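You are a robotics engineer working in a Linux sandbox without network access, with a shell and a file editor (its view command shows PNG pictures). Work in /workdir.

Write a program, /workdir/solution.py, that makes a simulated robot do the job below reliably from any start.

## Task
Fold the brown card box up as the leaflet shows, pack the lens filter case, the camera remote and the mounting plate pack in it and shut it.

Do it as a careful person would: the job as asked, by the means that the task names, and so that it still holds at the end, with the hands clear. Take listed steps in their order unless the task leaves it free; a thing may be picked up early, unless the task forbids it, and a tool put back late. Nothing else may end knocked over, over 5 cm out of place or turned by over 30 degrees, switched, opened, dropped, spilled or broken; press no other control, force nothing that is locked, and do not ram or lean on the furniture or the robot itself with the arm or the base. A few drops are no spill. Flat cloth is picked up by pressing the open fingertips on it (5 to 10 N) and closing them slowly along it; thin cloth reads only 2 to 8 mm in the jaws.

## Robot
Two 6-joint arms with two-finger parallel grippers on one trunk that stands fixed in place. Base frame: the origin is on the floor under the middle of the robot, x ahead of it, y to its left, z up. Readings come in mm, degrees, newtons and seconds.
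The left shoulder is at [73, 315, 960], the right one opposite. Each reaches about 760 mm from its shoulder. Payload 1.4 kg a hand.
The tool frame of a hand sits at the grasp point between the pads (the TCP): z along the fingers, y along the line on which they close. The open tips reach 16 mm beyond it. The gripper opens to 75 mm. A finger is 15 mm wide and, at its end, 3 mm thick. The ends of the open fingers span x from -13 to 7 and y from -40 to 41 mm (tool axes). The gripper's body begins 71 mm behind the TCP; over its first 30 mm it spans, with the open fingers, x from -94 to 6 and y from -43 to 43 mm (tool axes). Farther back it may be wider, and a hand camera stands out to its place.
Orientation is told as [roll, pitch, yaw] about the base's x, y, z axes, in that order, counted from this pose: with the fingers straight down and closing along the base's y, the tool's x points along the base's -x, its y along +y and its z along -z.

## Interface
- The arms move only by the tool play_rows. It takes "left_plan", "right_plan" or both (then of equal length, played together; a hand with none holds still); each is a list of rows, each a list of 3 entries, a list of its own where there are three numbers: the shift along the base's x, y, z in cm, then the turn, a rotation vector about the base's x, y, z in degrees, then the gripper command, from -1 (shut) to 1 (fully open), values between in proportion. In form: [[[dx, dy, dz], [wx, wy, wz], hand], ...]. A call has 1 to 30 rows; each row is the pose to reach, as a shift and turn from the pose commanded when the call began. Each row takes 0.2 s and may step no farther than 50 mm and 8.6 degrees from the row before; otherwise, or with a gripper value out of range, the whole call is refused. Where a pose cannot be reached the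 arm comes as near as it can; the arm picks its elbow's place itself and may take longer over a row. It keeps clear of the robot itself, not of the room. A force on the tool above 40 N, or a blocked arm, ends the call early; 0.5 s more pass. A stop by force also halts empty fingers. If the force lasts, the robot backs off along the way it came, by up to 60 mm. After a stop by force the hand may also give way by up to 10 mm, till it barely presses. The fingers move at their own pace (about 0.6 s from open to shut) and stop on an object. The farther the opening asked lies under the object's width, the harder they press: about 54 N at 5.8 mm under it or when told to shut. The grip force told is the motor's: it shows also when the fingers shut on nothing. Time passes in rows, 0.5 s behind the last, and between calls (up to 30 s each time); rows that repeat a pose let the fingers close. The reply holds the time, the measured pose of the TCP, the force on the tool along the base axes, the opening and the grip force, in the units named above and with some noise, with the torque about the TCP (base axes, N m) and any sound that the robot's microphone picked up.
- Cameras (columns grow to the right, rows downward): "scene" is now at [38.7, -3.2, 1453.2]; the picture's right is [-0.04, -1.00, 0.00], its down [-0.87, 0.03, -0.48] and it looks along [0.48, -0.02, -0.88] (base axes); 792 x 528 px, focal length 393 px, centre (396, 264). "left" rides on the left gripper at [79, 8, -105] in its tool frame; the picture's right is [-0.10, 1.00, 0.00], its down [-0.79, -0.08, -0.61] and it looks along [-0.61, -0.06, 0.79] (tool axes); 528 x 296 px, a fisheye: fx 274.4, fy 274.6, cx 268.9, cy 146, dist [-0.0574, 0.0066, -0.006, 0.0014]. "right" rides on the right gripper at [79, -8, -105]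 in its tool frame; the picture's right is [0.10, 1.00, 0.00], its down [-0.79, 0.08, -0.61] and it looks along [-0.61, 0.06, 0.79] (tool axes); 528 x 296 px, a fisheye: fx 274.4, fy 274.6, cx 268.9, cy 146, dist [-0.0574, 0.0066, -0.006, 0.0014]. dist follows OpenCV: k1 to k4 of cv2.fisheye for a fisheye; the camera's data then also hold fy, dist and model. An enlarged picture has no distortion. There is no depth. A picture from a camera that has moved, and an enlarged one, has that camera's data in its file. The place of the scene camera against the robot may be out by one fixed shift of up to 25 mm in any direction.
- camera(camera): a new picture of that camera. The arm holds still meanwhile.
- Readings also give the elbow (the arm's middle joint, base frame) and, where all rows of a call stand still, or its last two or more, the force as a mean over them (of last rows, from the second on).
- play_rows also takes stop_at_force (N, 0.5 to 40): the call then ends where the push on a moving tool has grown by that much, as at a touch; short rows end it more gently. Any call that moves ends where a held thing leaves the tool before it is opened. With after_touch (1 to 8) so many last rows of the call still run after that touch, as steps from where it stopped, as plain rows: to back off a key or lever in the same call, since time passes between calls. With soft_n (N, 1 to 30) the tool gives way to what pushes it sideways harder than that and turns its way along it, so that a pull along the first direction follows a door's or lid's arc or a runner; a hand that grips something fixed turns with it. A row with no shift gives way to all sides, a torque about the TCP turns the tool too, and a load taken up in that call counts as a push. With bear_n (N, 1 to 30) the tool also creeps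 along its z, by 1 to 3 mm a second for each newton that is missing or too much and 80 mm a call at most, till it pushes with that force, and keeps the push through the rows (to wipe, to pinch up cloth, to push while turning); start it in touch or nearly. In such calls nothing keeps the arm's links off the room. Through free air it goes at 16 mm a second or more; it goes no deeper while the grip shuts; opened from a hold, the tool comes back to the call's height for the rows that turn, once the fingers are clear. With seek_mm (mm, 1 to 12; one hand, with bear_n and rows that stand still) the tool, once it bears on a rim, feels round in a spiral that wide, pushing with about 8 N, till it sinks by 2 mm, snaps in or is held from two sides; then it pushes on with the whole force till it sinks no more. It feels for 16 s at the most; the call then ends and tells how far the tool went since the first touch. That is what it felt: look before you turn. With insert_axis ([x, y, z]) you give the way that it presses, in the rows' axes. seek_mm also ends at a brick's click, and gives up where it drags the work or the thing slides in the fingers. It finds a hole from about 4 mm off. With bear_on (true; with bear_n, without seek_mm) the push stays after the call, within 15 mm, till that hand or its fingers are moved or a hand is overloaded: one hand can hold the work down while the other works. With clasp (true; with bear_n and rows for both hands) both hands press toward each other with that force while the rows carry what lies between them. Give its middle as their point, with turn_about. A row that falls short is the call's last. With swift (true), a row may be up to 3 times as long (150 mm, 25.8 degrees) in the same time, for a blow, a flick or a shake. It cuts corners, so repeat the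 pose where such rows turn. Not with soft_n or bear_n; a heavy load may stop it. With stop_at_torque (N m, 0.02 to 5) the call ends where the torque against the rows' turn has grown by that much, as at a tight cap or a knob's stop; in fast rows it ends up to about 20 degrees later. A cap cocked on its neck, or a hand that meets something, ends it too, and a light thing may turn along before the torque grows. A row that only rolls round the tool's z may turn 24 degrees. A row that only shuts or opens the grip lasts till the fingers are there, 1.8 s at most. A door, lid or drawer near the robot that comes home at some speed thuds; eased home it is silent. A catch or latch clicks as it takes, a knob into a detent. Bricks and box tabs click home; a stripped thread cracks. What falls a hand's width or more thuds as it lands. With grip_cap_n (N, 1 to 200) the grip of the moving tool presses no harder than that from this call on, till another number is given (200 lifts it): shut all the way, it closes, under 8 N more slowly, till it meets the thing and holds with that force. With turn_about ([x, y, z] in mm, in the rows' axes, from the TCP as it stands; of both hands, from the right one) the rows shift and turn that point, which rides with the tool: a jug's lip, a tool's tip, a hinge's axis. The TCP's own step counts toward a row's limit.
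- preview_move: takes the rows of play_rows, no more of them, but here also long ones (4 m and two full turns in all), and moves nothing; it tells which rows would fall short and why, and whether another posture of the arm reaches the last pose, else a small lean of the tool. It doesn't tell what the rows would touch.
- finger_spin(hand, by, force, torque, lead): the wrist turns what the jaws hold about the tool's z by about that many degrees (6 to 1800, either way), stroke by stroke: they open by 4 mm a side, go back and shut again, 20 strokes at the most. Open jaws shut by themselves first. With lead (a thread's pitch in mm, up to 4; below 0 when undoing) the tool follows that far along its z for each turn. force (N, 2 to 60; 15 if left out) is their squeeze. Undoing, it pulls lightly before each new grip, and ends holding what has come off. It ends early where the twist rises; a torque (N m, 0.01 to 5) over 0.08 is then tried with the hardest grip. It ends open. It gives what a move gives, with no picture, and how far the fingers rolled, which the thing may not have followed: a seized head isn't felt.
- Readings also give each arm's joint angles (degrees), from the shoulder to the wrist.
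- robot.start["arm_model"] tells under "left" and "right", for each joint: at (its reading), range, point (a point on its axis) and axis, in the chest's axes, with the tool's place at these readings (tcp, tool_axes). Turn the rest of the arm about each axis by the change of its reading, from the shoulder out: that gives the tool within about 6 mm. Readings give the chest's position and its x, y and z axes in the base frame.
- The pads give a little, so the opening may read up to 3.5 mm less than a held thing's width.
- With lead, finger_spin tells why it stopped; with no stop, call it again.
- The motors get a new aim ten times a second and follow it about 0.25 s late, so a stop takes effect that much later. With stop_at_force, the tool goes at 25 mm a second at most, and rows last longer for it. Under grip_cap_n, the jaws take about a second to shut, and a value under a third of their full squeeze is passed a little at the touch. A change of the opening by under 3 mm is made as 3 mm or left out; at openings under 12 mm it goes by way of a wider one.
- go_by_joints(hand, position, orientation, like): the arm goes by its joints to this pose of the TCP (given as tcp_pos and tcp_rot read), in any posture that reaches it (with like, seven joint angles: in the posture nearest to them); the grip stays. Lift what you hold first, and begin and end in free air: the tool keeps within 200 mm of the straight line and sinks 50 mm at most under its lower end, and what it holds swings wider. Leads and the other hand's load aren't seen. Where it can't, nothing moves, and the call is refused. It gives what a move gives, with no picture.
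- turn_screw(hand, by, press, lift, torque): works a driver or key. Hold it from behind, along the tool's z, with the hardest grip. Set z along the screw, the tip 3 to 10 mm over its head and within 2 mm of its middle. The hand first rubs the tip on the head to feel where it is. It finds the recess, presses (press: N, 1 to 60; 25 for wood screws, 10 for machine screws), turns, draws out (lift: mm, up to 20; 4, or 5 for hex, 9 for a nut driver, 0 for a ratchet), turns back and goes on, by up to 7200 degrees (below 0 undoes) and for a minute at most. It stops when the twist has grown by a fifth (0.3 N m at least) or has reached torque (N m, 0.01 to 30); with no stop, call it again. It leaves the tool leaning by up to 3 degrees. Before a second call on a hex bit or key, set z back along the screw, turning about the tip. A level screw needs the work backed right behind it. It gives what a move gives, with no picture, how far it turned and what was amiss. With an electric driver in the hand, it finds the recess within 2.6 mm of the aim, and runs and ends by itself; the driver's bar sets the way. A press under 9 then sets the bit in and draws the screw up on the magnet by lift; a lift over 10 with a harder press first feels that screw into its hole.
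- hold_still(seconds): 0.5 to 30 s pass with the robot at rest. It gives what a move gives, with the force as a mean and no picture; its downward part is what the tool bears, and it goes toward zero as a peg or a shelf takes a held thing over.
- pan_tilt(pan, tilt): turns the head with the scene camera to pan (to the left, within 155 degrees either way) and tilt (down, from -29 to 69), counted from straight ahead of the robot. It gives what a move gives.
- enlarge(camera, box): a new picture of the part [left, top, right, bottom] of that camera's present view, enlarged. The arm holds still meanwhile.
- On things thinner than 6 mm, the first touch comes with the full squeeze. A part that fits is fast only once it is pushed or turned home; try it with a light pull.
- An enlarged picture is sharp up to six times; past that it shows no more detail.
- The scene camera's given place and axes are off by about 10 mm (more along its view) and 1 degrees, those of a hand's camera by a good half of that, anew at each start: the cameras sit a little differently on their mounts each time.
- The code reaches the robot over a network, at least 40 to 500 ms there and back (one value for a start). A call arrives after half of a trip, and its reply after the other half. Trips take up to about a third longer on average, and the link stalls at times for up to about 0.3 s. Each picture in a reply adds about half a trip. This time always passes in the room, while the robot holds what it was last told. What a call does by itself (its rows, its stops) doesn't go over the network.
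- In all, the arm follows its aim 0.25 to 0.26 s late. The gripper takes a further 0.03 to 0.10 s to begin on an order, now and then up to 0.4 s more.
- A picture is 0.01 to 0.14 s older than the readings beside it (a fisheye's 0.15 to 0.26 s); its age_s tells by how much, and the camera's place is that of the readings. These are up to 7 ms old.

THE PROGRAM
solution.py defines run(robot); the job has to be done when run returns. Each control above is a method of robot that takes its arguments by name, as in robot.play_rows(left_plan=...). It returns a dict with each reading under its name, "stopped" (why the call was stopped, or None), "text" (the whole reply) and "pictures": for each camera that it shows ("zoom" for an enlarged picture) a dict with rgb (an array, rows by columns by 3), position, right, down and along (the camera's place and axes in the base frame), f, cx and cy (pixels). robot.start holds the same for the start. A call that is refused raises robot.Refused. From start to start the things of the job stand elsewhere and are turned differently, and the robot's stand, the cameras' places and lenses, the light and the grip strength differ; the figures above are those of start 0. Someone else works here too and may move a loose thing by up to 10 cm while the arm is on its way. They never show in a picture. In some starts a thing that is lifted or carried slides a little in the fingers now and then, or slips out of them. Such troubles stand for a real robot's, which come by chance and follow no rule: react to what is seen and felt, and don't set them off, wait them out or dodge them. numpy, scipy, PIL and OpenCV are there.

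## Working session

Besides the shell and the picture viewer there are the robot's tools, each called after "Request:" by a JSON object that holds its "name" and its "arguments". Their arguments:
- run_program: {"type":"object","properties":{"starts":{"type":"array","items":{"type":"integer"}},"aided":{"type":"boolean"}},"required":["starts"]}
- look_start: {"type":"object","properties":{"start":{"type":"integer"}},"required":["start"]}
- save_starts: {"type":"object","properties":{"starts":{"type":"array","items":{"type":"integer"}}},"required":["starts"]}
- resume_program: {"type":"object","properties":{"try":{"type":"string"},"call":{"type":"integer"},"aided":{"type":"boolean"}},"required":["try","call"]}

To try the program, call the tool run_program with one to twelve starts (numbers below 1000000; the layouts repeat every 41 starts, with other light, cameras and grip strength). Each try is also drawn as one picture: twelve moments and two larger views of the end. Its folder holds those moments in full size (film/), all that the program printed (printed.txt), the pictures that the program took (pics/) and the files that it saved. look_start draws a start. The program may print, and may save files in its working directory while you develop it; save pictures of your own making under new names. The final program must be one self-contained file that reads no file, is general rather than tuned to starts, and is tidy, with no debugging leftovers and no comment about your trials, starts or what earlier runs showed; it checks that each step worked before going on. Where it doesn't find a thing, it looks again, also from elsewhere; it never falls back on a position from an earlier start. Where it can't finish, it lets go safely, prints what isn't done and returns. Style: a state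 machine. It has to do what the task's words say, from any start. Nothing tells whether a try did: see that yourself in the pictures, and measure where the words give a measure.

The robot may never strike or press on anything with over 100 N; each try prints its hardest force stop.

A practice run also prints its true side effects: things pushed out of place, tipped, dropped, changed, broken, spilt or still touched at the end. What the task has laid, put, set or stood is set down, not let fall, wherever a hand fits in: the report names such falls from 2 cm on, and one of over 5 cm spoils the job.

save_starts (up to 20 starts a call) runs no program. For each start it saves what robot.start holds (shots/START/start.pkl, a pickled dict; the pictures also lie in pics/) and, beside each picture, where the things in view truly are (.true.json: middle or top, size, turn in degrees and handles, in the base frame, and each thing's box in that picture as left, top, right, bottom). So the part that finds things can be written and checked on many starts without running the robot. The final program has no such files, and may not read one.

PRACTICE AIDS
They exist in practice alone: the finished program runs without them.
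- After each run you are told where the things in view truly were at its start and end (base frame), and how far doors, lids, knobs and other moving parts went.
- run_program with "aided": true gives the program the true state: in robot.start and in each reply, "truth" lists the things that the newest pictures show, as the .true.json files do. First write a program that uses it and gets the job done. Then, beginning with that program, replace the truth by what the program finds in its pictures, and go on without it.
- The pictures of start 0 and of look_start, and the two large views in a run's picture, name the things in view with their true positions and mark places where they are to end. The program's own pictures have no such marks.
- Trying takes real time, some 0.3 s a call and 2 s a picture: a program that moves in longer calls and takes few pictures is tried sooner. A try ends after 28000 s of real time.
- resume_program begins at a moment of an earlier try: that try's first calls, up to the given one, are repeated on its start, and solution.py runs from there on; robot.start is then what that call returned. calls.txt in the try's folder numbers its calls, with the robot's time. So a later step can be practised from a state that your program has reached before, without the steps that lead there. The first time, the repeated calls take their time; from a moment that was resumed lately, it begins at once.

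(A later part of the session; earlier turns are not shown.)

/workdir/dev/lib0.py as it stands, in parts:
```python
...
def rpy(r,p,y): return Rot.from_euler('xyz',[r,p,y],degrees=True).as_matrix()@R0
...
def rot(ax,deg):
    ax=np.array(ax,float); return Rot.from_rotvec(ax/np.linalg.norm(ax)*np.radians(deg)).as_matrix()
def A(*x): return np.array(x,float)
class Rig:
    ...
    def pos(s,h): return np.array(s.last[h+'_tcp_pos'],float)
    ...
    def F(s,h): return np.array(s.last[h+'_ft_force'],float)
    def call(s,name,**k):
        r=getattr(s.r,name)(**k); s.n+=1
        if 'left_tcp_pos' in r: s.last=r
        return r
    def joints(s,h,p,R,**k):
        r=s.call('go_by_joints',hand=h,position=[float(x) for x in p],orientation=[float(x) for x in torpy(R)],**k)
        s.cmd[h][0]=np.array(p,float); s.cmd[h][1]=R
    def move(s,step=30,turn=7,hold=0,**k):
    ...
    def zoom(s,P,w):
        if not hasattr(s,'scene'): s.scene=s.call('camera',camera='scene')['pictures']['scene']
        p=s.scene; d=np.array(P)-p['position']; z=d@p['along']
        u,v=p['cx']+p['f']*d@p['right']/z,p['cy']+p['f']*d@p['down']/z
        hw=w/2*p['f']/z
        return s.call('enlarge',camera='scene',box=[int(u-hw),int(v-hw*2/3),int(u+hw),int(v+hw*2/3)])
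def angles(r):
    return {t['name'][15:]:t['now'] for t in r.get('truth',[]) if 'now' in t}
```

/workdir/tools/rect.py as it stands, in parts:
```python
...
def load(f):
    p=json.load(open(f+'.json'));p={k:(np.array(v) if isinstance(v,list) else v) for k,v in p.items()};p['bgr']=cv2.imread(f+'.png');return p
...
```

Request:
{"name": "run_program", "arguments": {"starts": [24]}}

```text
start 24: the program ran to its end; ended at 39 s after 39 calls; force stops 0; side effects: none; picture: runs/005_start24/film.png
truly, at the start (base frame, mm): brown card box middle [399.0, 17.0, 741.0], turned -170.0 degrees; lens filter case middle [528.0, 400.0, 748.0], turned 23.0 degrees; brown card box inside top [399.0, 15.0, 743.0], turned -170.0 degrees; camera remote middle [360.0, 359.0, 748.0], turned -141.0 degrees; mounting plate pack middle [495.0, -473.0, 748.0], turned 7.0 degrees; brown card box inner wall middle [367.0, 201.0, 741.0], turned to -0.0 degrees (shut 90.0, open 0.0); brown card box right back ear middle [299.0, -119.0, 741.0], turned to 0.0 degrees (shut 90.0, open 0.0); brown card box wall top middle [372.0, 169.0, 741.0], turned to -0.0 degrees (shut 90.0, open 0.0); brown card box front wall middle [378.0, 137.0, 741.0], turned to -0.0 degrees (shut 90.0, open 0.0); brown card box right side middle [279.0, -4.0, 741.0], turned to 0.0 degrees (shut 90.0, open 0.0); brown card box back wall middle [419.0, -102.0, 741.0], turned to -0.0 degrees (shut 90.0, open 0.0); brown card box right front ear middle [259.0, 112.0, 741.0], turned to -0.0 degrees (shut 90.0, open 0.0); brown card box right lid wing middle [331.0, -239.0, 741.0], turned to 0.0 degrees (shut 90.0, open 0.0); brown card box left front ear middle [498.0, 154.0, 741.0],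 turned to -0.0 degrees (shut 90.0, open 0.0); brown card box lid middle [439.0, -217.0, 741.0], turned to 0.0 degrees (shut 90.0, open 0.0); brown card box left back ear middle [538.0, -78.0, 741.0], turned to 0.0 degrees (shut 90.0, open 0.0)
truly, at the end (base frame, mm): brown card box middle [399.0, 17.0, 741.0], turned -170.0 degrees; lens filter case middle [528.0, 400.0, 748.0], turned 23.0 degrees; brown card box inside top [399.0, 16.0, 743.0], turned -170.0 degrees; camera remote middle [360.0, 359.0, 748.0], turned -141.0 degrees; mounting plate pack middle [495.0, -473.0, 748.0], turned 7.0 degrees; brown card box back wall middle [419.0, -102.0, 741.0], turned to 0.0 degrees (shut 90.0, open 0.0); brown card box right back ear middle [299.0, -119.0, 742.0], turned to 0.0 degrees (shut 90.0, open 0.0); brown card box lid middle [439.0, -217.0, 741.0], turned to -0.0 degrees (shut 90.0, open 0.0); brown card box left back ear middle [538.0, -78.0, 742.0], turned to 0.0 degrees (shut 90.0, open 0.0); brown card box right lid wing middle [331.0, -239.0, 742.0], turned to 0.0 degrees (shut 90.0, open 0.0); brown card box right side middle [279.0, -4.0, 742.0], turned to 0.0 degrees (shut 90.0, open 0.0); brown card box left lid wing middle [548.0, -201.0, 742.0], turned to 0.0 degrees (shut 90.0, open 0.0); brown card box left side middle [518.0, 38.0, 742.0], turned to 0.0 degrees (shut 90.0, open 0.0); brown card box lid flap middle [458.0, -326.0, 741.0], turned to -0.0 degrees (shut 90.0, open 0.0); brown card box front wall middle [378.0, 137.0, 741.0], turned to -0.0 degrees (shut 90.0, open 0.0); brown card box right front ear middle [259.0, 112.0, 742.0], turned to -0.0 degrees (shut 90.0, open 0.0)
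truly, parts that move: brown card box inner wall turns from 90 (shut) to 0 (open) degrees: -0 at the start, -0 to -0 on the way, -0 at the end; brown card box right back ear turns from 90 (shut) to 0 (open) degrees: 0 at the start, 0 to 0 on the way, 0 at the end; brown card box wall top turns from 90 (shut) to 0 (open) degrees: -0 at the start, -0 to -0 on the way, -0 at the end; brown card box front wall turns from 90 (shut) to 0 (open) degrees: -0 at the start, -0 to -0 on the way, -0 at the end; brown card box right side turns from 90 (shut) to 0 (open) degrees: 0 at the start, 0 to 0 on the way, 0 at the end; brown card box back wall turns from 90 (shut) to 0 (open) degrees: -0 at the start, -0 to -0 on the way, 0 at the end; brown card box right front ear turns from 90 (shut) to 0 (open) degrees: -0 at the start, -0 to -0 on the way, -0 at the end; brown card box right lid wing turns from 90 (shut) to 0 (open) degrees: 0 at the start, 0 to 0 on the way, 0 at the end
ot [ 0.2 -0.2 -0.1] F [-2.  -1.9 11.9] op 0.0
28  right cmd [ 400. -100.  735.] pos [ 401.  -100.   758.5] d [ 1.   0.  23.5] rot [ 0.2 -0.1 -0.1] F [-1.7 -1.6 11.5] op 0.0
29  right cmd [ 400. -100.  740.] pos [400.9 -99.7 758.8] d [ 0.9  0.3 18.8] rot [ 0.2 -0.2  0. ] F [-1.  -0.5  8.2] op 0.0
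30  right cmd [ 400. -100.  745.] pos [400.7 -99.6 758.9] d [ 0.7  0.4 13.9] rot [ 0.2 -0.2  0. ] F [ 1.3 -0.4  6.2] op 0.0
31  right cmd [ 400. -100.  750.] pos [400.8 -99.6 759.1] d [0.8 0.4 9.1] rot [ 0.2 -0.2  0. ] F [ 0.6 -0.8  5.2] op 0.0
32  right cmd [ 400. -100.  755.] pos [ 401.3 -100.1  759.8] d [ 1.3 -0.1  4.8] rot [ 0.2 -0.2 -0.1] F [2.2 1.6 1.6] op 0.0
33  right cmd [ 400. -100.  760.] pos [400.8 -99.6 759.9] d [ 0.8  0.4 -0.1] rot [ 0.2 -0.1  0. ] F [1.6 0.1 0.1] op 0.0
34  right cmd [ 400. -100.  765.] pos [ 399.7 -101.2  761.1] d [-0.3 -1.2 -3.9] rot [ 0.   0.2 -0.1] F [ 0.2  0.4 -1. ] op 0.0
35  right cmd [ 400. -100.  770.] pos [ 397.7 -100.6  766.3] d [-2.3 -0.6 -3.7] rot [0.  0.3 0. ] F [ 1.7  1.  -0.9] op 0.0
36  right cmd [ 400. -100.  780.] pos [ 398.5 -101.2  776.1] d [-1.5 -1.2 -3.9] rot [ 0.   0.3 -0.1] F [ 0.2 -0.2 -1.2] op 0.0
STOP stopped in row 10 (right hand): the force on the tool changed by as much as was asked; the commanded pose now lies on the row's line, as far along as the tool got
clock: 37.1
left_tcp_pos: [251.0, 521.6, 998.1]
left_tcp_rot: [0.6, 0.2, 0.1]
left_ft_force: [0.4, -0.5, -1.0]
left_ft_torque: [0.03, -0.04, -0.01]
left_opening: 75.1
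left_grasp_force: 0.0
left_joint angles: [-43.1, 11.0, 0.0, 88.4, 80.3, 90.6, -42.9]
left_elbow: [111.0, 348.1, 1219.1]
right_tcp_pos: [400.1, -99.9, 760.0]
right_tcp_rot: [0.1, 0.0, 0.0]
right_ft_force: [-0.7, 0.0, -0.3]
right_ft_torque: [-0.02, 0.01, -0.01]
right_opening: 0.0
right_grasp_force: 39.7
right_joint angles: [27.5, 48.9, 0.0, 86.8, 44.3, 89.9, 27.5]
right_elbow: [254.0, -199.0, 1134.1]
right joints allow a turn about the tool's z of: [90.0, -150.0]
chest position: [0.0, 0.0, 960.1]
chest axes: [[1.0, 0.0, 0.0], [0.0, 1.0, 0.0], [0.0, 0.0, 1.0]]
head pan, tilt: [0.0, 58.0]
stopped in row 10 (right hand): the force on the tool changed by as much as was asked; the commanded pose now lies on the row's line, as far along as the tool got
38  right cmd [400.1 -99.9 760. ] pos [400.1 -99.8 759.8] d [ 0.   0.1 -0.2] rot [0.2 0.  0. ] F [ 0.3  0.9 -0.5] op 0.0
39  right cmd [400.1 -99.9 810. ] pos [ 398.7 -101.3  806. ] d [-1.4 -1.4 -4. ] rot [0.  0.2 0. ] F [ 0.1  0.  -0.8] op 0.0
```

```bash
cd /workdir; head -52 runs/005_start24/printed.txt | cut -c1-420; ls runs/005_start24/pics/*.png; python3 -c "
import cv2,numpy as np,glob
a=[cv2.imread(f) for f in sorted(glob.glob('runs/005_start24/pics/*_zoom.png'))]
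a=[cv2.resize(x,(792,528)) for x in a]
cv2.imwrite('view/a.png',np.vstack([np.hstack(a[:2]),np.hstack(a[2:])]))
"
```

```text
clock: 4.2
left_tcp_pos: [250.4, 521.3, 997.3]
left_tcp_rot: [0.4, 0.4, 0.1]
left_ft_force: [1.6, -0.9, -0.7]
left_ft_torque: [0.0, 0.01, 0.01]
left_opening: 75.1
left_grasp_force: 0.0
left_joint angles: [-43.1, 11.1, 0.0, 88.5, 80.4, 90.6, -42.9]
left_elbow: [111.8, 347.9, 1219.1]
right_tcp_pos: [327.9, -22.5, 989.5]
right_tcp_rot: [0.1, -0.4, 0.3]
right_ft_force: [-1.8, -1.8, -0.9]
right_ft_torque: [0.03, -0.01, 0.01]
right_opening: 75.1
right_grasp_force: 0.0
right_joint angles: [41.8, 34.4, 0.0, 57.4, 87.8, 90.2, 41.4]
right_elbow: [186.0, -187.1, 1177.8]
right hand out of reach, approached as far as the arm can: row 4 (row 4: joint 4 at its end (1 is at the shoulder); short by 25.0 mm and 0.0 degrees)
right joints allow a turn about the tool's z of: [70.0, -10.0]
chest position: [0.0, 0.0, 960.1]
chest axes: [[1.0, 0.0, 0.0], [0.0, 1.0, 0.0], [0.0, 0.0, 1.0]]
head pan, tilt: [0.0, 58.0] dict_keys([]) dict_keys(['stopped', 'text', 'clock', 'left_tcp_pos', 'left_tcp_rot', 'left_ft_force', 'left_ft_torque', 'left_opening', 'left_grasp_force', 'left_joint angles', 'left_elbow', 'right_tcp_pos', 'right_tcp_rot', 'right_ft_force', 'right_ft_torque', 'right_opening', 'right_grasp_force', 'right_joint angles', 'right_elbow', 'right hand out of reach, approached as far as the arm 
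6  right cmd [400.   0. 950.] pos [401.4   0.6 950.3] d [1.4 0.6 0.3] rot [89.7  0.2 -0.3] F [ 1.5  1.6 -1.7] op 75.1
[19.2, 40.6, 0.0, 119.0, -68.7, 19.5, 89.4]
solution.py:76: UserWarning: Gimbal lock detected. Setting third angle to zero since it is not possible to uniquely determine all angles.
  g.joints('right',[400,0,950],rpy(0,-90,90))
9  right cmd [400.   0. 950.] pos [401.   -0.1 948.6] d [ 1.  -0.1 -1.4] rot [-170.1  -89.9  -99.8] F [ 1.9  0.6 -1.7] op 0.0
[21.4, 27.6, 0.0, 129.6, -67.5, 21.3, 0.3]
16  right cmd [ 400. -100.  850.] pos [ 401.  -100.2  850.9] d [ 1.  -0.2  0.9] rot [ 0.1 -0.1  0. ] F [ 1.   0.3 -0.2] op 0.0
17  right cmd [ 400. -100.  800.] pos [401.5 -99.1 803. ] d [1.5 0.9 3. ] rot [ 0.2 -0.4  0. ] F [-1.  -1.4  0.9] op 0.0
18  right cmd [ 400. -100.  780.] pos [401.1 -98.9 782.3] d [1.1 1.1 2.3] rot [ 0.2 -0.4  0. ] F [2.2 0.1 0.2] op 0.0
19  right cmd [ 400. -100.  770.] pos [400.5 -99.8 772.7] d [0.5 0.2 2.7] rot [ 0.2 -0.2  0. ] F [ 0.3 -0.5  0.3] op 0.0
20  right cmd [ 400. -100.  765.] pos [400.8 -99.4 768.4] d [0.8 0.6 3.4] rot [ 0.2 -0.2  0. ] F [ 0.6 -0.4  1.4] op 0.0
21  right cmd [ 400. -100.  760.] pos [401.4 -99.5 763.2] d [1.4 0.5 3.2] rot [ 0.2 -0.3  0. ] F [ 0.5 -0.1 -0.1] op 0.0
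22  right cmd [ 400. -100.  755.] pos [401.  -99.7 759.4] d [1.  0.3 4.4] rot [ 0.2 -0.3  0. ] F [-0.8 -0.8  1.6] op 0.0
23  right cmd [ 400. -100.  750.] pos [401.1 -99.8 759.1] d [1.1 0.2 9.1] rot [ 0.2 -0.3 -0.1] F [ 0.4 -0.5  3.7] op 0.0
24  right cmd [ 400. -100.  745.] pos [400.8 -99.5 758.8] d [ 0.8  0.5 13.8] rot [ 0.2 -0.3 -0.1] F [-0.9 -0.5  5.8] op 0.0
25  right cmd [ 400. -100.  740.] pos [ 400.9 -100.2  758.4] d [ 0.9 -0.2 18.4] rot [ 0.2 -0.2 -0.1] F [-0.3 -2.2  8.9] op 0.0
26  right cmd [ 400. -100.  735.] pos [400.9 -99.7 758.4] d [ 0.9  0.3 23.4] rot [ 0.1 -0.2 -0.1] F [-2.1 -1.7 10.3] op 0.0
27  right cmd [ 400. -100.  730.] pos [400.9 -99.7 758.2] d [ 0.9  0.3 28.2] rot [ 0.2 -0.2 -0.1] F [-2.  -1.9 11.9] op 0.0
28  right cmd [ 400. -100.  735.] pos [ 401.  -100.   758.5] d [ 1.   0.  23.5] rot [ 0.2 -0.1 -0.1] F [-1.7 -1.6 11.5] op 0.0
29  right cmd [ 400. -100.  740.] pos [400.9 -99.7 758.8] d [ 0.9  0.3 18.8] rot [ 0.2 -0.2  0. ] F [-1.  -0.5  8.2] op 0.0
30  right cmd [ 400. -100.  745.] pos [400.7 -99.6 758.9] d [ 0.7  0.4 13.9] rot [ 0.2 -0.2  0. ] F [ 1.3 -0.4  6.2] op 0.0
31  right cmd [ 400. -100.  750.] pos [400.8 -99.6 759.1] d [0.8 0.4 9.1] rot [ 0.2 -0.2  0. ] F [ 0.6 -0.8  5.2] op 0.0
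32  right cmd [ 400. -100.  755.] pos [ 401.3 -100.1  759.8] d [ 1.3 -0.1  4.8] rot [ 0.2 -0.2 -0.1] F [2.2 1.6 1.6] op 0.0
33  right cmd [ 400. -100.  760.] pos [400.8 -99.6 759.9] d [ 0.8  0.4 -0.1] rot [ 0.2 -0.1  0. ] F [1.6 0.1 0.1] op 0.0
34  right cmd [ 400. -100.  765.] pos [ 399.7 -101.2  761.1] d [-0.3 -1.2 -3.9] rot [ 0.   0.2 -0.1] F [ 0.2  0.4 -1. ] op 0.0
35  right cmd [ 400. -100.  770.] pos [ 397.7 -100.6  766.3] d [-2.3 -0.6 -3.7] rot [0.  0.3 0. ] F [ 1.7  1.  -0.9] op 0.0
36  right cmd [ 400. -100.  780.] pos [ 398.5 -101.2  776.1] d [-1.5 -1.2 -3.9] rot [ 0.   0.3 -0.1] F [ 0.2 -0.2 -1.2] op 0.0
STOP stopped in row 10 (right hand): the force on the tool changed by as much as was asked; the commanded pose now lies on the row's line, as far along as the tool got
clock: 37.1
left_tcp_pos: [251.0, 521.6, 998.1]
runs/005_start24/pics/000_left.png
runs/005_start24/pics/000_right.png
runs/005_start24/pics/000_scene.png
runs/005_start24/pics/004_scene.png
runs/005_start24/pics/005_zoom.png
runs/005_start24/pics/007_zoom.png
runs/005_start24/pics/011_zoom.png
runs/005_start24/pics/012_right.png
runs/005_start24/pics/014_zoom.png
runs/005_start24/pics/015_right.png
```

View /workdir/view/a.png

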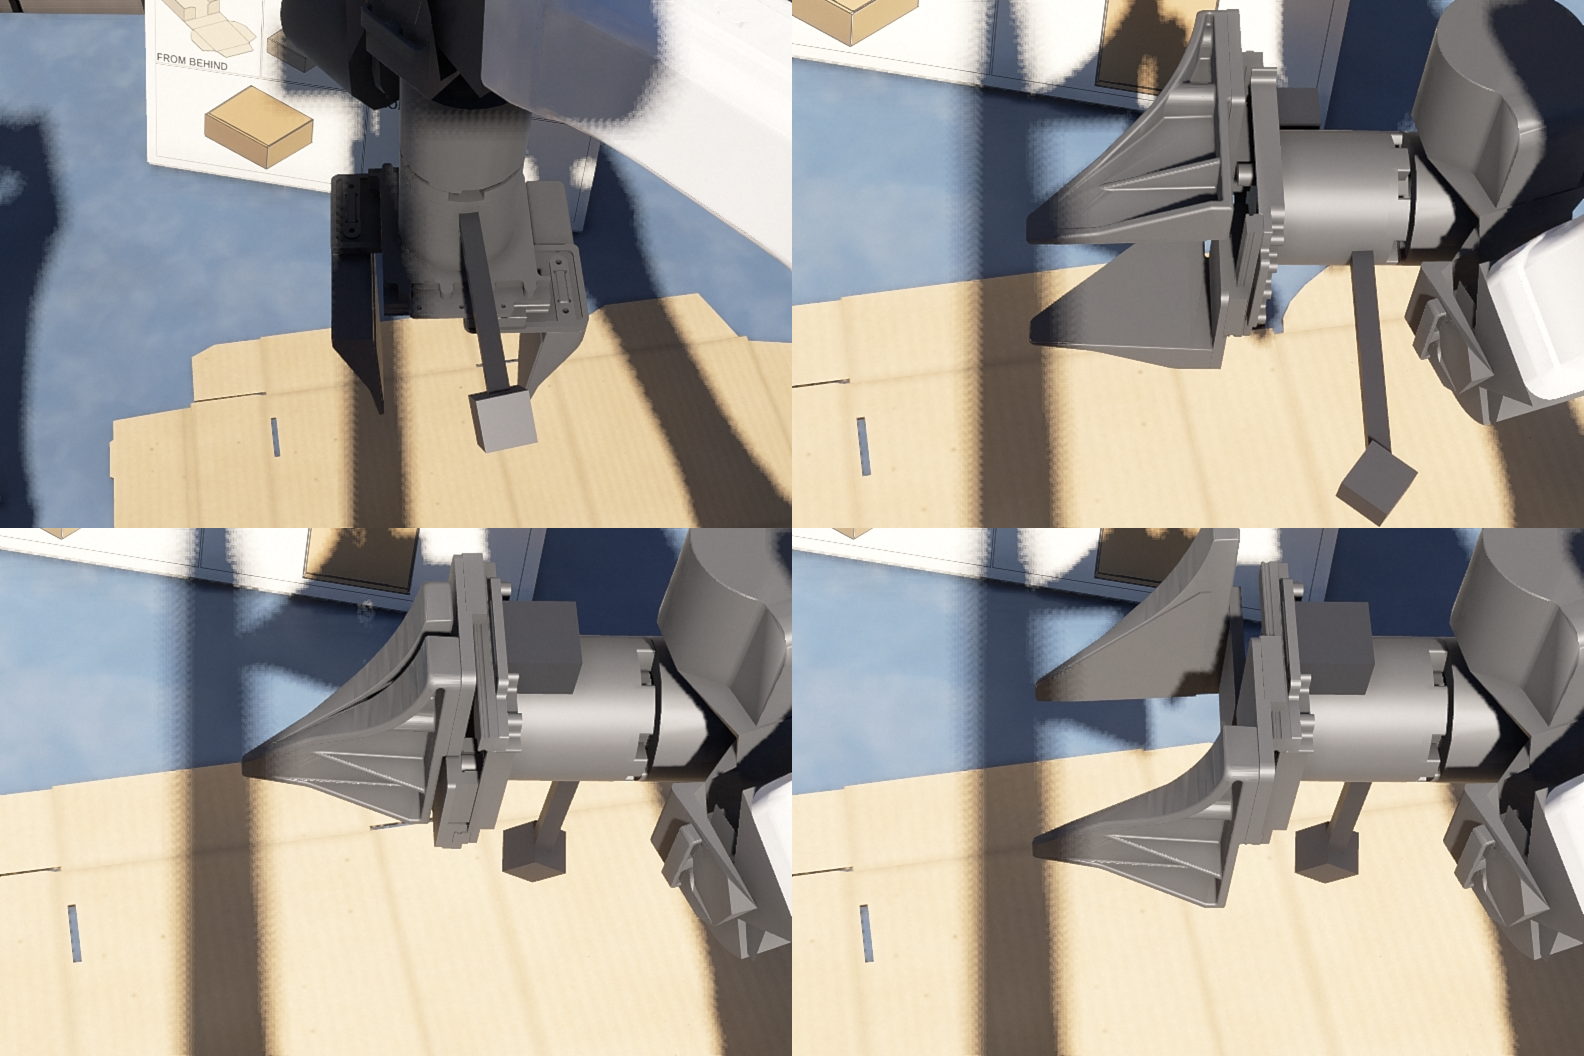

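```bash
cd /workdir; cat > tools/km.py <<'E'
import pickle,numpy as np
np.set_printoptions(precision=2,suppress=True,linewidth=200)
from scipy.spatial.transform import Rotation as Rot
for s in (0,1,5,24):
  d=pickle.load(open(f'shots/{s}/start.pkl','rb'))
  for h in('left','right'):
    m=d['arm_model'][h]
    # to zero configuration
    P=[np.array(p) for p in m['point']];Ax=[np.array(a) for a in m['axis']];t=np.array(m['tcp']);T=np.array(m['tool_axes']).T
    tgt=[0,0,0,90,90,90,0]
    for i in range(7):
        if not Ax[i].any(): continue
        R=Rot.from_rotvec(Ax[i]/np.linalg.norm(Ax[i])*np.radians(tgt[i]-m['at'][i])).as_matrix()
        for j in range(i+1,7): P[j]=P[i]+R@(P[j]-P[i]);Ax[j]=R@Ax[j]
        t=P[i]+R@(t-P[i]);T=R@T
    print(s,h,[p.round(1).tolist() for p in P],t)
    if s==0: print([a.round(3).tolist() for a in Ax],T.round(3).tolist())
E
python3 tools/km.py
```

```text
0 left [[60.0, 300.0, -40.9], [80.0, 299.9, 0.0], [80.0, 299.9, 0.0], [80.0, 300.0, 264.0], [325.0, 300.0, 324.0], [364.5, 300.0, 250.0], [325.0, 300.0, 214.7]] [281.03 299.96  83.69]
[[0.0, 0.0, -1.0], [0.0, 1.0, 0.0], [0.0, 0.0, 0.0], [0.0, 1.0, 0.0], [0.0, 1.0, -0.0], [1.0, -0.0, -0.0], [0.0, -0.0, 1.0]] [[-1.0, -0.0, -0.0], [-0.0, 1.0, 0.0], [-0.0, 0.0, -1.0]]
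0 right [[60.0, -300.0, -40.9], [80.0, -300.0, -0.0], [80.0, -300.0, -0.0], [80.0, -300.0, 263.9], [325.1, -300.0, 324.0], [364.5, -300.0, 250.0], [325.0, -300.0, 214.7]] [ 280.98 -300.02   83.64]
[[0.0, 0.0, 1.0], [0.0, 1.0, 0.0], [0.0, 0.0, 0.0], [0.0, 1.0, -0.0], [0.0, 1.0, -0.0], [-1.0, 0.0, 0.0], [-0.0, -0.0, -1.0]] [[-1.0, -0.0, -0.0], [-0.0, 1.0, -0.0], [0.0, -0.0, -1.0]]
1 left [[60.0, 300.0, -40.9], [80.0, 300.0, -0.0], [80.0, 300.0, -0.0], [80.0, 300.0, 264.0], [325.0, 300.0, 324.0], [364.5, 300.0, 250.0], [325.0, 300.0, 214.7]] [280.95 299.97  83.72]
1 right [[60.0, -300.0, -40.9], [80.0, -300.0, 0.0], [80.0, -300.0, 0.0], [80.0, -300.0, 264.0], [325.0, -300.0, 324.0], [364.5, -300.0, 250.0], [325.1, -300.0, 214.7]] [ 281.07 -300.04   83.68]
5 left [[60.0, 300.0, -40.9], [80.0, 300.0, 0.0], [80.0, 300.0, 0.0], [80.1, 300.0, 264.0], [325.0, 300.0, 324.0], [364.5, 300.0, 250.0], [325.0, 300.0, 214.7]] [280.95 300.03  83.67]
5 right [[60.0, -300.0, -40.9], [80.0, -300.0, 0.0], [80.0, -300.0, 0.0], [80.0, -300.0, 264.0], [325.0, -300.0, 324.0], [364.5, -300.0, 250.0], [325.0, -300.0, 214.7]] [ 280.97 -299.98   83.71]
24 left [[60.0, 300.0, -40.9], [80.1, 300.0, 0.0], [80.1, 300.0, 0.0], [80.0, 300.0, 264.0], [324.9, 300.0, 324.0], [364.5, 300.0, 250.0], [325.0, 300.0, 214.7]] [280.99 299.96  83.68]
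24 right [[60.0, -300.0, -40.9], [79.9, -300.0, 0.0], [79.9, -300.0, 0.0], [80.0, -299.9, 264.0], [325.0, -300.0, 324.0], [364.5, -300.0, 250.1], [325.1, -300.0, 214.7]] [ 281.04 -300.07   83.74]
```

```bash
cd /workdir; cat >> dev/lib0.py <<'E'
def unit(v): v=np.array(v,float); return v/np.linalg.norm(v)
def frame(z,x):
    z=unit(z); x=unit(np.array(x,float)-z*(z@x)); return np.stack([x,np.cross(z,x),z],1)
def ik(h,p,R):
    """joint angles (right-arm sign convention) and the least margin to a limit"""
    W=np.array(p)-166.3*R[:,2]-44*R[:,0]-A(60,300 if h=='left' else -300,960)
    j1=np.arctan2(W[1],W[0]); Q=rot([0,0,1],-np.degrees(j1))@R
    z=Q[:,2]; j5=np.arcsin(np.clip(z[1],-1,1)); pitch=np.arctan2(-z[2],z[0])
    u=A(np.cos(pitch),0,-np.sin(pitch)); x0=A(-np.sin(pitch),0,-np.cos(pitch))
    j6=np.arctan2(Q[:,0]@np.cross(z,x0),Q[:,0]@x0)
    r=np.hypot(W[0],W[1])-20-74*u[0]; zz=W[2]-74*u[2]; D=np.hypot(r,zz); L1,L2=264,np.hypot(245,60)
    reach=L1+L2-D; D=min(D,L1+L2-1e-6)
    up=np.arctan2(zz,r)+np.arccos((L1**2+D*D-L2**2)/(2*L1*D)); fo=np.arctan2(zz,r)-np.arccos((L2**2+D*D-L1**2)/(2*L2*D))-np.arctan2(60,245)
    j2=90-np.degrees(up); j3=90-np.degrees(fo)-j2; j4=np.degrees(pitch+fo)
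    q=A(np.degrees(j1),j2,j3,j4,np.degrees(j5),np.degrees(j6))
    return q,min(reach,88-abs(q[3]),88-abs(q[4]),118-abs(q[5]),175-j3)
E
cat > /tmp/t.py <<'E'
exec(open('dev/lib0.py').read())
print(ik('right',[400.1,-99.9,760],rpy(0,0,0)),[27.5, 48.9, 0.0, 86.8, 44.3, 89.9, 27.5])
print(ik('right',[401.4,0.6,950.3],rpy(89.7,0.2,-.3)),[19.2, 40.6, 0.0, 119.0, -68.7, 19.5, 89.4])
for h,s in(('right',-1),('left',1)):
  for x in (230,380,530,600):
    for la in(-30,-10,10,30):
      print(h,x,la,[ik(h,[x,50,756],frame([-np.tan(np.radians(la)),-s*np.tan(np.radians(lb)),-1],[0,s,0]))[1].round() for lb in(0,15,30,45)])
E
python3 /tmp/t.py | sed 's/np.float64//g'
```

```text
(array([27.5, 48.9, 86.8, 44.3,  0. , 27.5]), (43.651520296086034)) [27.5, 48.9, 0.0, 86.8, 44.3, 89.9, 27.5]
(array([ 19.2,  40.5, 119.1, -68.7,  70.5,  89.4]), (17.523243741074623)) [19.2, 40.6, 0.0, 119.0, -68.7, 19.5, 89.4]
right 230 -30 [(59.0), (57.0), (43.0), (30.0)]
right 230 -10 [(51.0), (63.0), (47.0), (34.0)]
right 230 10 [(38.0), (59.0), (58.0), (43.0)]
right 230 30 [(18.0), (38.0), (49.0), (42.0)]
right 380 -30 [(63.0), (72.0), (60.0), (50.0)]
right 380 -10 [(40.0), (62.0), (72.0), (60.0)]
right 380 10 [(0.0), (35.0), (56.0), (49.0)]
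right 380 30 [(-56.0), (-22.0), (16.0), (39.0)]
right 530 -30 [(12.0), (51.0), (61.0), (60.0)]
right 530 -10 [(-47.0), (-6.0), (30.0), (55.0)]
right 530 10 [(-110.0), (-75.0), (-39.0), (-4.0)]
right 530 30 [(-174.0), (-148.0), (-117.0), (-81.0)]
right 600 -30 [(-37.0), (-1.0), (29.0), (50.0)]
right 600 -10 [(-100.0), (-63.0), (-30.0), (-3.0)]
right 600 10 [(-167.0), (-135.0), (-102.0), (-70.0)]
right 600 30 [(-234.0), (-209.0), (-181.0), (-148.0)]
left 230 -30 [(46.0), (32.0), (19.0), (9.0)]
left 230 -10 [(53.0), (38.0), (25.0), (15.0)]
left 230 10 [(50.0), (51.0), (38.0), (27.0)]
left 230 30 [(31.0), (44.0), (49.0), (39.0)]
left 380 -30 [(61.0), (49.0), (40.0), (33.0)]
left 380 -10 [(57.0), (65.0), (54.0), (46.0)]
left 380 10 [(31.0), (45.0), (58.0), (45.0)]
left 380 30 [(-5.0), (12.0), (25.0), (39.0)]
left 530 -30 [(61.0), (57.0), (53.0), (51.0)]
left 530 -10 [(16.0), (49.0), (55.0), (50.0)]
left 530 10 [(-55.0), (-27.0), (-0.0), (24.0)]
left 530 30 [(-124.0), (-104.0), (-81.0), (-56.0)]
left 600 -30 [(25.0), (53.0), (50.0), (48.0)]
left 600 -10 [(-43.0), (-13.0), (11.0), (28.0)]
left 600 10 [(-116.0), (-91.0), (-68.0), (-45.0)]
left 600 30 [(-187.0), (-169.0), (-149.0), (-125.0)]
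```

```bash
cd /workdir; cat >> dev/lib0.py <<'E'
TZ=740.
class Box:
    def __init__(s,c,yaw): s.c=A(c[0],c[1],TZ); s.M=rot([0,0,1],yaw)
    def P(s,a,b,z): return s.c+s.M@A(a,b,z)
    def pose(s,pt,R,tp,g=None):
        R=s.M@R; return (s.P(*pt)-R@A(*tp),R,g)
    def of(s,g,h,tp): return s.M.T@(g.pos(h)+g.R(h)@A(*tp)-s.c)
def truebox(r):
    t=[t for t in r['truth'] if t['name']=='brown card box'][0]
    return Box(t['centre'],t['yaw']+180)
def lean(la,lb,x):
    """tool whose top leans by la towards +a and lb towards +b"""
    return frame([-np.tan(np.radians(la)),-np.tan(np.radians(lb)),-1],x)
def tb(r):
    t=[t for t in r['truth'] if t['name']=='brown card box']
    return (t[0]['centre'],t[0]['yaw'],t[0]['tilt']) if t else None
def sind(x): return np.sin(np.radians(x))
def cosd(x): return np.cos(np.radians(x))
E
cat > dev/e2.py <<'E'
def run(robot):
    g=Rig(robot); B=truebox(robot.start)
    g.call('pan_tilt',pan=0,tilt=60)
    RL=lean(10,30,[0,1,0]); T0=(0,0,16)
    p,R,_=B.pose((-20,50,80),RL,T0); g.joints('left',p,R)
    RR=lean(-25,-25,[0,-1,0])
    sy=np.sign((RR@A(0,1,0))[0]); TF=(0,-sy*37.5,16)
    p,R,_=B.pose((-170,-10,60),RR,TF); g.joints('right',p,R)
    g.move(left=[B.pose((-20,50,80),RL,T0,-1),B.pose((-20,50,10),RL,T0),B.pose((-20,50,-22),RL,T0)],right=[B.pose((-170,-10,60),RR,TF,1),B.pose((-170,-10,10),RR,TF),B.pose((-170,-10,-7),RR,TF)],step=20)
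    print('hold',B.of(g,'left',T0),g.F('left'),B.of(g,'right',TF),g.F('right'))
    r=g.zoom(B.P(-120,0,30),300)
    r=g.move(right=[B.pose((-135,-10,-5),RR,TF)],step=10)
    print(B.of(g,'right',TF),g.F('right'),tb(r),angles(r))
    r=g.zoom(B.P(-120,0,30),300)
    for th,rad in((5,45),(15,45),(30,45),(45,45),(60,45),(75,45),(90,45),(105,45),(120,45)):
        r=g.move(right=[B.pose((-91.6-rad*cosd(th),-10,rad*sind(th)),RR,TF)],step=5)
        print(th,B.of(g,'right',TF),g.F('right'),tb(r),angles(r))
        if th in(30,90,120): r=g.zoom(B.P(-120,0,30),300)
    r=g.move(right=[B.pose((-170,-10,60),RR,TF)],step=10)
    r=g.zoom(B.P(-120,0,30),300); print(angles(r))
    r=g.call('hold_still',seconds=10); print(angles(r))
    r=g.zoom(B.P(-120,0,30),300); print(angles(r))
E
cat dev/lib0.py dev/e2.py > solution.py
cat > tools/mont.py <<'E'
import cv2,numpy as np,glob,sys,os
# usage: mont.py rundir pattern cols width [indices]
d=sys.argv[1]
if d=='last': d=sorted(glob.glob('runs/*'))[-1]
elif not os.path.isdir(d): d=sorted(glob.glob(f'runs/{d}*'))[-1]
fs=sorted(glob.glob(f'{d}/{sys.argv[2]}'),key=lambda f:os.path.basename(f))
cols=int(sys.argv[3]);w=int(sys.argv[4])
if len(sys.argv)>5: fs=eval('fs[%s]'%sys.argv[5]) if ':' in sys.argv[5] else [fs[int(i)] for i in sys.argv[5].split(',')]
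ims=[]
for f in fs:
    im=cv2.imread(f)
    if not ims: h=int(w*im.shape[0]/im.shape[1])
    im=cv2.resize(im,(w,h),interpolation=cv2.INTER_AREA);cv2.putText(im,os.path.basename(f)[:-4],(4,16),0,.5,(0,0,255),2);ims.append(im)
while len(ims)%cols: ims.append(ims[0]*0)
cv2.imwrite('view/a.png',np.vstack([np.hstack(ims[i:i+cols]) for i in range(0,len(ims),cols)]));print(d,len(fs))
E
```

```text
(no output)
```

Request:
{"name": "run_program", "arguments": {"starts": [24], "aided": true}}

```text
start 24: the program ran to its end; ended at 34 s after 24 calls; force stops 0; side effects: none; picture: runs/006_start24/film.png
truly, at the start (base frame, mm): brown card box middle [399.0, 17.0, 741.0], turned -170.0 degrees; lens filter case middle [528.0, 400.0, 748.0], turned 23.0 degrees; brown card box inside top [399.0, 15.0, 743.0], turned -170.0 degrees; camera remote middle [360.0, 359.0, 748.0], turned -141.0 degrees; mounting plate pack middle [495.0, -473.0, 748.0], turned 7.0 degrees; brown card box inner wall middle [367.0, 201.0, 741.0], turned to -0.0 degrees (shut 90.0, open 0.0); brown card box right back ear middle [299.0, -119.0, 741.0], turned to 0.0 degrees (shut 90.0, open 0.0); brown card box wall top middle [372.0, 169.0, 741.0], turned to -0.0 degrees (shut 90.0, open 0.0); brown card box front wall middle [378.0, 137.0, 741.0], turned to -0.0 degrees (shut 90.0, open 0.0); brown card box right side middle [279.0, -4.0, 741.0], turned to 0.0 degrees (shut 90.0, open 0.0); brown card box back wall middle [419.0, -102.0, 741.0], turned to -0.0 degrees (shut 90.0, open 0.0); brown card box right front ear middle [259.0, 112.0, 741.0], turned to -0.0 degrees (shut 90.0, open 0.0); brown card box right lid wing middle [331.0, -239.0, 741.0],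 turned to 0.0 degrees (shut 90.0, open 0.0); brown card box left front ear middle [498.0, 154.0, 741.0], turned to -0.0 degrees (shut 90.0, open 0.0); brown card box lid middle [439.0, -217.0, 741.0], turned to 0.0 degrees (shut 90.0, open 0.0); brown card box left back ear middle [538.0, -78.0, 741.0], turned to 0.0 degrees (shut 90.0, open 0.0)
truly, at the end (base frame, mm): brown card box middle [399.0, 17.0, 741.0], turned -170.0 degrees; lens filter case middle [528.0, 400.0, 748.0], turned 23.0 degrees; brown card box inside top [399.0, 15.0, 743.0], turned -170.0 degrees; camera remote middle [360.0, 359.0, 748.0], turned -141.0 degrees; mounting plate pack middle [495.0, -473.0, 748.0], turned 7.0 degrees; brown card box front wall middle [378.0, 137.0, 741.0], turned to -0.0 degrees (shut 90.0, open 0.0); brown card box wall top middle [372.0, 169.0, 741.0], turned to -0.0 degrees (shut 90.0, open 0.0); brown card box right side middle [279.0, -4.0, 741.0], turned to 0.0 degrees (shut 90.0, open 0.0); brown card box right front ear middle [259.0, 112.0, 741.0], turned to -0.0 degrees (shut 90.0, open 0.0); brown card box inner wall middle [367.0, 201.0, 741.0], turned to -0.0 degrees (shut 90.0, open 0.0); brown card box left side middle [518.0, 38.0, 741.0], turned to 0.0 degrees (shut 90.0, open 0.0); brown card box left front ear middle [498.0, 154.0, 741.0], turned to -0.0 degrees (shut 90.0, open 0.0); brown card box right back ear middle [299.0, -119.0, 741.0], turned to 0.0 degrees (shut 90.0, open 0.0); brown card box back wall middle [419.0, -102.0, 741.0], turned to -0.0 degrees (shut 90.0, open 0.0); brown card box left back ear middle [538.0, -78.0, 741.0], turned to 0.0 degrees (shut 90.0, open 0.0); brown card box right lid wing middle [331.0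, -239.0, 741.0], turned to 0.0 degrees (shut 90.0, open 0.0)
truly, parts that move: brown card box inner wall turns from 90 (shut) to 0 (open) degrees: -0 at the start, -0 to -0 on the way, -0 at the end; brown card box right back ear turns from 90 (shut) to 0 (open) degrees: 0 at the start, 0 to 0 on the way, 0 at the end; brown card box wall top turns from 90 (shut) to 0 (open) degrees: -0 at the start, -0 to -0 on the way, -0 at the end; brown card box front wall turns from 90 (shut) to 0 (open) degrees: -0 at the start, -0 to -0 on the way, -0 at the end; brown card box right side turns from 90 (shut) to 0 (open) degrees: 0 at the start, 0 to 0 on the way, 0 at the end; brown card box back wall turns from 90 (shut) to 0 (open) degrees: -0 at the start, -0 to -0 on the way, -0 at the end; brown card box right front ear turns from 90 (shut) to 0 (open) degrees: -0 at the start, -0 to -0 on the way, -0 at the end; brown card box right lid wing turns from 90 (shut) to 0 (open) degrees: 0 at the start, 0 to 0 on the way, 0 at the end
9.4] [ 0.   0.2 -0.5] ([399.0, 17.0, 741.0], -170.0, 0) {'front wall': -0.0, 'right side': 0.0, 'wall top': -0.0, 'right front ear': -0.0, 'inner wall': -0.0, 'right back ear': 0.0, 'left side': 0.0, 'left front ear': -0.0, 'back wall': -0.0, 'left back ear': 0.0, 'right lid wing': 0.0}
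60 [-115.3   -9.9   88.6] [-1.4  0.3 -0.5] ([399.0, 17.0, 741.0], -170.0, 0) {'front wall': -0.0, 'wall top': -0.0, 'right side': 0.0, 'right front ear': -0.0, 'inner wall': -0.0, 'left side': 0.0, 'left front ear': -0.0, 'right back ear': 0.0, 'back wall': -0.0, 'left back ear': 0.0, 'right lid wing': 0.0}
75 [-104.2  -10.    94.5] [ 0.2 -0.1 -0.4] ([399.0, 17.0, 741.0], -170.0, 0) {'front wall': -0.0, 'wall top': -0.0, 'right side': 0.0, 'right front ear': -0.0, 'inner wall': -0.0, 'left side': 0.0, 'left front ear': -0.0, 'right back ear': 0.0, 'back wall': -0.0, 'left back ear': 0.0, 'right lid wing': 0.0}
90 [-92.1  -9.8  95.8] [-0.2 -1.4 -0.1] ([399.0, 17.0, 741.0], -170.0, 0) {'front wall': -0.0, 'wall top': -0.0, 'right side': 0.0, 'right front ear': -0.0, 'inner wall': -0.0, 'left side': 0.0, 'left front ear': -0.0, 'right back ear': 0.0, 'back wall': -0.0, 'left back ear': 0.0, 'right lid wing': 0.0}
105 [-84.6  -9.5  95. ] [-1.9 -1.6  1.3] ([399.0, 17.0, 741.0], -170.0, 0) {'front wall': -0.0, 'wall top': -0.0, 'right front ear': -0.0, 'right side': 0.0, 'inner wall': -0.0, 'left front ear': -0.0, 'left side': 0.0, 'back wall': -0.0, 'right back ear': 0.0, 'left back ear': 0.0, 'lid': 0.0}
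120 [-77.2  -8.5  91.2] [-3.8 -1.9  4.2] ([399.0, 17.0, 741.0], -170.0, 0) {'front wall': -0.0, 'wall top': -0.0, 'inner wall': -0.0, 'right side': 0.0, 'right front ear': -0.0, 'left front ear': -0.0, 'left side': 0.0, 'back wall': -0.0, 'right back ear': 0.0, 'left back ear': 0.0, 'lid': 0.0}
{'front wall': -0.0, 'wall top': -0.0, 'right front ear': -0.0, 'right side': 0.0, 'inner wall': -0.0, 'left front ear': -0.0, 'left side': 0.0, 'right back ear': 0.0, 'back wall': -0.0, 'left back ear': 0.0, 'right lid wing': 0.0}
{'front wall': -0.0, 'wall top': -0.0, 'right side': 0.0, 'right front ear': -0.0, 'inner wall': -0.0, 'left side': 0.0, 'left front ear': -0.0, 'right back ear': 0.0, 'back wall': -0.0, 'left back ear': 0.0, 'right lid wing': 0.0}
{'front wall': -0.0, 'wall top': -0.0, 'right side': 0.0, 'right front ear': -0.0, 'inner wall': -0.0, 'left side': 0.0, 'left front ear': -0.0, 'right back ear': 0.0, 'back wall': -0.0, 'left back ear': 0.0, 'right lid wing': 0.0}
```

```bash
cd /workdir; cat $(ls -d runs/* | tail -1)/printed.txt | cut -c1-330; python3 tools/mont.py last 'pics/*zoom.png' 3 480 0:6
```

```text
hold [-18.5  49.9  48.3] [-0.2 -0.3  0.8] [-170.1   -8.5   45.8] [0.6 0.  1.4]
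[-135.4  -10.1   46.6] [-0.9 -2.1  0.2] ([399.0, 17.0, 741.0], -170.0, 0) {'right side': 0.0, 'front wall': -0.0, 'wall top': -0.0, 'right back ear': 0.0, 'right front ear': -0.0, 'inner wall': -0.0, 'left side': 0.0, 'left front ear': -0.0, 'back wall': -0.0, 'left back ear': 0.0, 'right lid wing': 0.0}
5 [-138.   -11.7   51.7] [ 0.2  0.2 -0.6] ([399.0, 17.0, 741.0], -170.0, 0) {'right side': 0.0, 'front wall': -0.0, 'wall top': -0.0, 'right back ear': 0.0, 'right front ear': -0.0, 'inner wall': -0.0, 'left side': 0.0, 'left front ear': -0.0, 'back wall': -0.0, 'left back ear': 0.0, 'right lid wing': 0.0}
15 [-136.4  -11.5   59.6] [ 1.   1.2 -1.6] ([399.0, 17.0, 741.0], -170.0, 0) {'front wall': -0.0, 'right side': 0.0, 'wall top': -0.0, 'right back ear': 0.0, 'right front ear': -0.0, 'inner wall': -0.0, 'left side': 0.0, 'left front ear': -0.0, 'back wall': -0.0, 'left back ear': 0.0, 'right lid wing': 0.0}
30 [-131.6  -10.8   70.7] [ 0.1  0.3 -0.1] ([399.0, 17.0, 741.0], -170.0, 0) {'front wall': -0.0, 'right side': 0.0, 'wall top': -0.0, 'right front ear': -0.0, 'inner wall': -0.0, 'right back ear': 0.0, 'left side': 0.0, 'left front ear': -0.0, 'back wall': -0.0, 'left back ear': 0.0, 'right lid wing': 0.0}
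45 [-124.6  -11.    79.4] [ 0.   0.2 -0.5] ([399.0, 17.0, 741.0], -170.0, 0) {'front wall': -0.0, 'right side': 0.0, 'wall top': -0.0, 'right front ear': -0.0, 'inner wall': -0.0, 'right back ear': 0.0, 'left side': 0.0, 'left front ear': -0.0, 'back wall': -0.0, 'left back ear': 0.0, 'right lid wing': 0.0}
60 [-115.3   -9.9   88.6] [-1.4  0.3 -0.5] ([399.0, 17.0, 741.0], -170.0, 0) {'front wall': -0.0, 'wall top': -0.0, 'right side': 0.0, 'right front ear': -0.0, 'inner wall': -0.0, 'left side': 0.0, 'left front ear': -0.0, 'right back ear': 0.0, 'back wall': -0.0, 'left back ear': 0.0, 'right lid wing': 0.0}
75 [-104.2  -10.    94.5] [ 0.2 -0.1 -0.4] ([399.0, 17.0, 741.0], -170.0, 0) {'front wall': -0.0, 'wall top': -0.0, 'right side': 0.0, 'right front ear': -0.0, 'inner wall': -0.0, 'left side': 0.0, 'left front ear': -0.0, 'right back ear': 0.0, 'back wall': -0.0, 'left back ear': 0.0, 'right lid wing': 0.0}
90 [-92.1  -9.8  95.8] [-0.2 -1.4 -0.1] ([399.0, 17.0, 741.0], -170.0, 0) {'front wall': -0.0, 'wall top': -0.0, 'right side': 0.0, 'right front ear': -0.0, 'inner wall': -0.0, 'left side': 0.0, 'left front ear': -0.0, 'right back ear': 0.0, 'back wall': -0.0, 'left back ear': 0.0, 'right lid wing': 0.0}
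105 [-84.6  -9.5  95. ] [-1.9 -1.6  1.3] ([399.0, 17.0, 741.0], -170.0, 0) {'front wall': -0.0, 'wall top': -0.0, 'right front ear': -0.0, 'right side': 0.0, 'inner wall': -0.0, 'left front ear': -0.0, 'left side': 0.0, 'back wall': -0.0, 'right back ear': 0.0, 'left back ear': 0.0, 'lid': 0.0}
120 [-77.2  -8.5  91.2] [-3.8 -1.9  4.2] ([399.0, 17.0, 741.0], -170.0, 0) {'front wall': -0.0, 'wall top': -0.0, 'inner wall': -0.0, 'right side': 0.0, 'right front ear': -0.0, 'left front ear': -0.0, 'left side': 0.0, 'back wall': -0.0, 'right back ear': 0.0, 'left back ear': 0.0, 'lid': 0.0}
{'front wall': -0.0, 'wall top': -0.0, 'right front ear': -0.0, 'right side': 0.0, 'inner wall': -0.0, 'left front ear': -0.0, 'left side': 0.0, 'right back ear': 0.0, 'back wall': -0.0, 'left back ear': 0.0, 'right lid wing': 0.0}
{'front wall': -0.0, 'wall top': -0.0, 'right side': 0.0, 'right front ear': -0.0, 'inner wall': -0.0, 'left side': 0.0, 'left front ear': -0.0, 'right back ear': 0.0, 'back wall': -0.0, 'left back ear': 0.0, 'right lid wing': 0.0}
{'front wall': -0.0, 'wall top': -0.0, 'right side': 0.0, 'right front ear': -0.0, 'inner wall': -0.0, 'left side': 0.0, 'left front ear': -0.0, 'right back ear': 0.0, 'back wall': -0.0, 'left back ear': 0.0, 'right lid wing': 0.0}
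runs/006_start24 6
```

View /workdir/view/a.png

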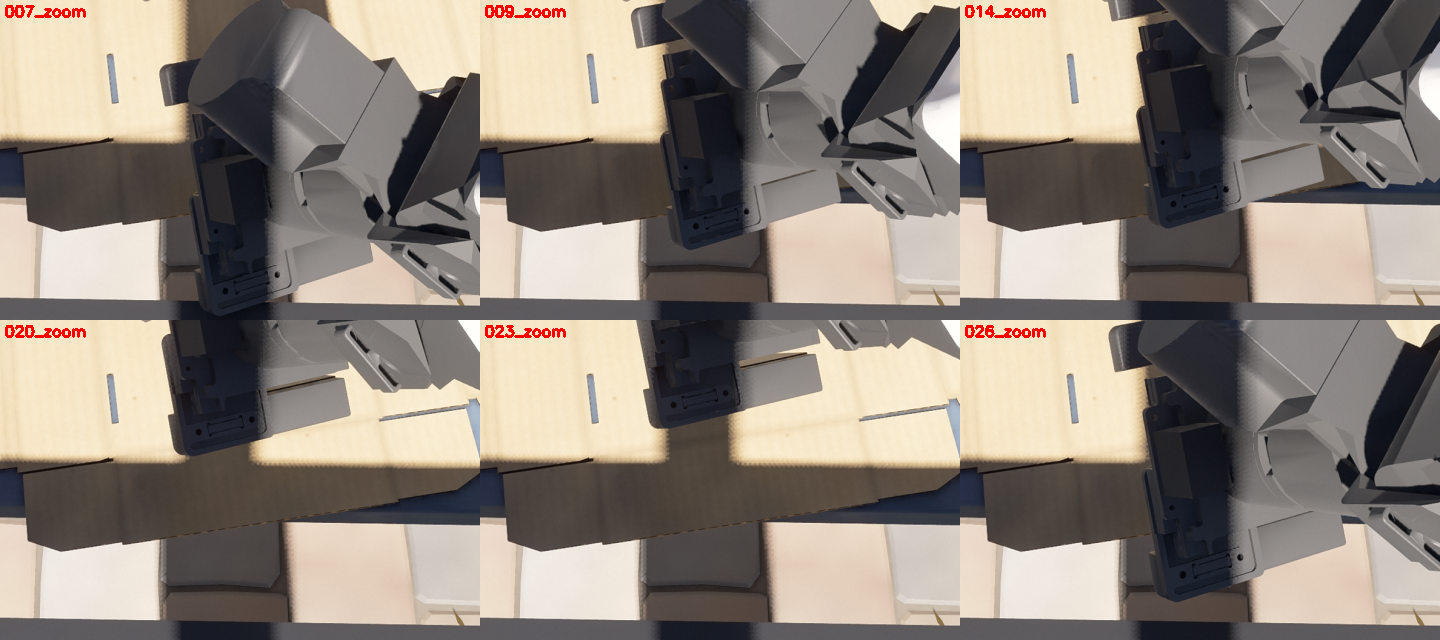

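```bash
cd /workdir; head -9 runs/006_start24/calls.txt; ls runs/006_start24/pics/*.png | head -8; cat > /tmp/t.py <<'E'
exec(open('dev/lib0.py').read());exec(open('dev/e2.py').read())
import json
class F:
    start=pickle.load(open('shots/24/start.pkl','rb'));start['truth']=json.load(open('shots/24/pics/000_scene.true.json'))['things']
    def __getattr__(s,n):
        def f(**k):
            print(n,{a:([np.round(r[0],1).tolist() for r in b] if 'plan' in a else b) for a,b in k.items()})
            if n=='camera': raise SystemExit
            return s.start
        return f
run(F())
E
python3 /tmp/t.py
```

```text
1 1.2 s pan_tilt
2 2.4 s go_by_joints
3 3.9 s go_by_joints
4 5.8 s play_rows
5 6.0 s camera
6 6.3 s enlarge
7 7.8 s play_rows
8 8.0 s enlarge
9 9.2 s play_rows
runs/006_start24/pics/000_left.png
runs/006_start24/pics/000_right.png
runs/006_start24/pics/000_scene.png
runs/006_start24/pics/006_scene.png
runs/006_start24/pics/007_zoom.png
runs/006_start24/pics/009_zoom.png
runs/006_start24/pics/014_zoom.png
runs/006_start24/pics/020_zoom.png
pan_tilt {'pan': 0, 'tilt': 60}
go_by_joints {'hand': 'left', 'position': [371.6267369043059, 70.97501101162175, 833.6976234160751], 'orientation': [-11.466086898154101, -29.127934688654445, -74.36130724873658]}
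go_by_joints {'hand': 'right', 'position': [261.7370616125881, -23.68201628165489, 829.20525888694], 'orientation': [-26.850381155384742, -20.65922047097625, 110.12660206557148]}
play_rows {'left_plan': [[0.0, 0.0, 0.0], [0.0, 0.0, -1.8], [0.0, 0.0, -3.5], [0.0, 0.0, -5.2], [0.0, 0.0, -7.0], [0.0, 0.0, -8.6], [0.0, 0.0, -10.2]], 'right_plan': [[0.0, 0.0, 0.0], [0.0, 0.0, -1.2], [0.0, 0.0, -2.5], [0.0, 0.0, -3.8], [0.0, 0.0, -5.0], [0.0, 0.0, -5.8], [0.0, 0.0, -6.7]]}
hold [-24.7 187.7 196.1] [-0.6  0.4 -0.1] [-90.4 -59.7 196.1] [ 0.  -0.9 -0.3]
camera {'camera': 'scene'}
```

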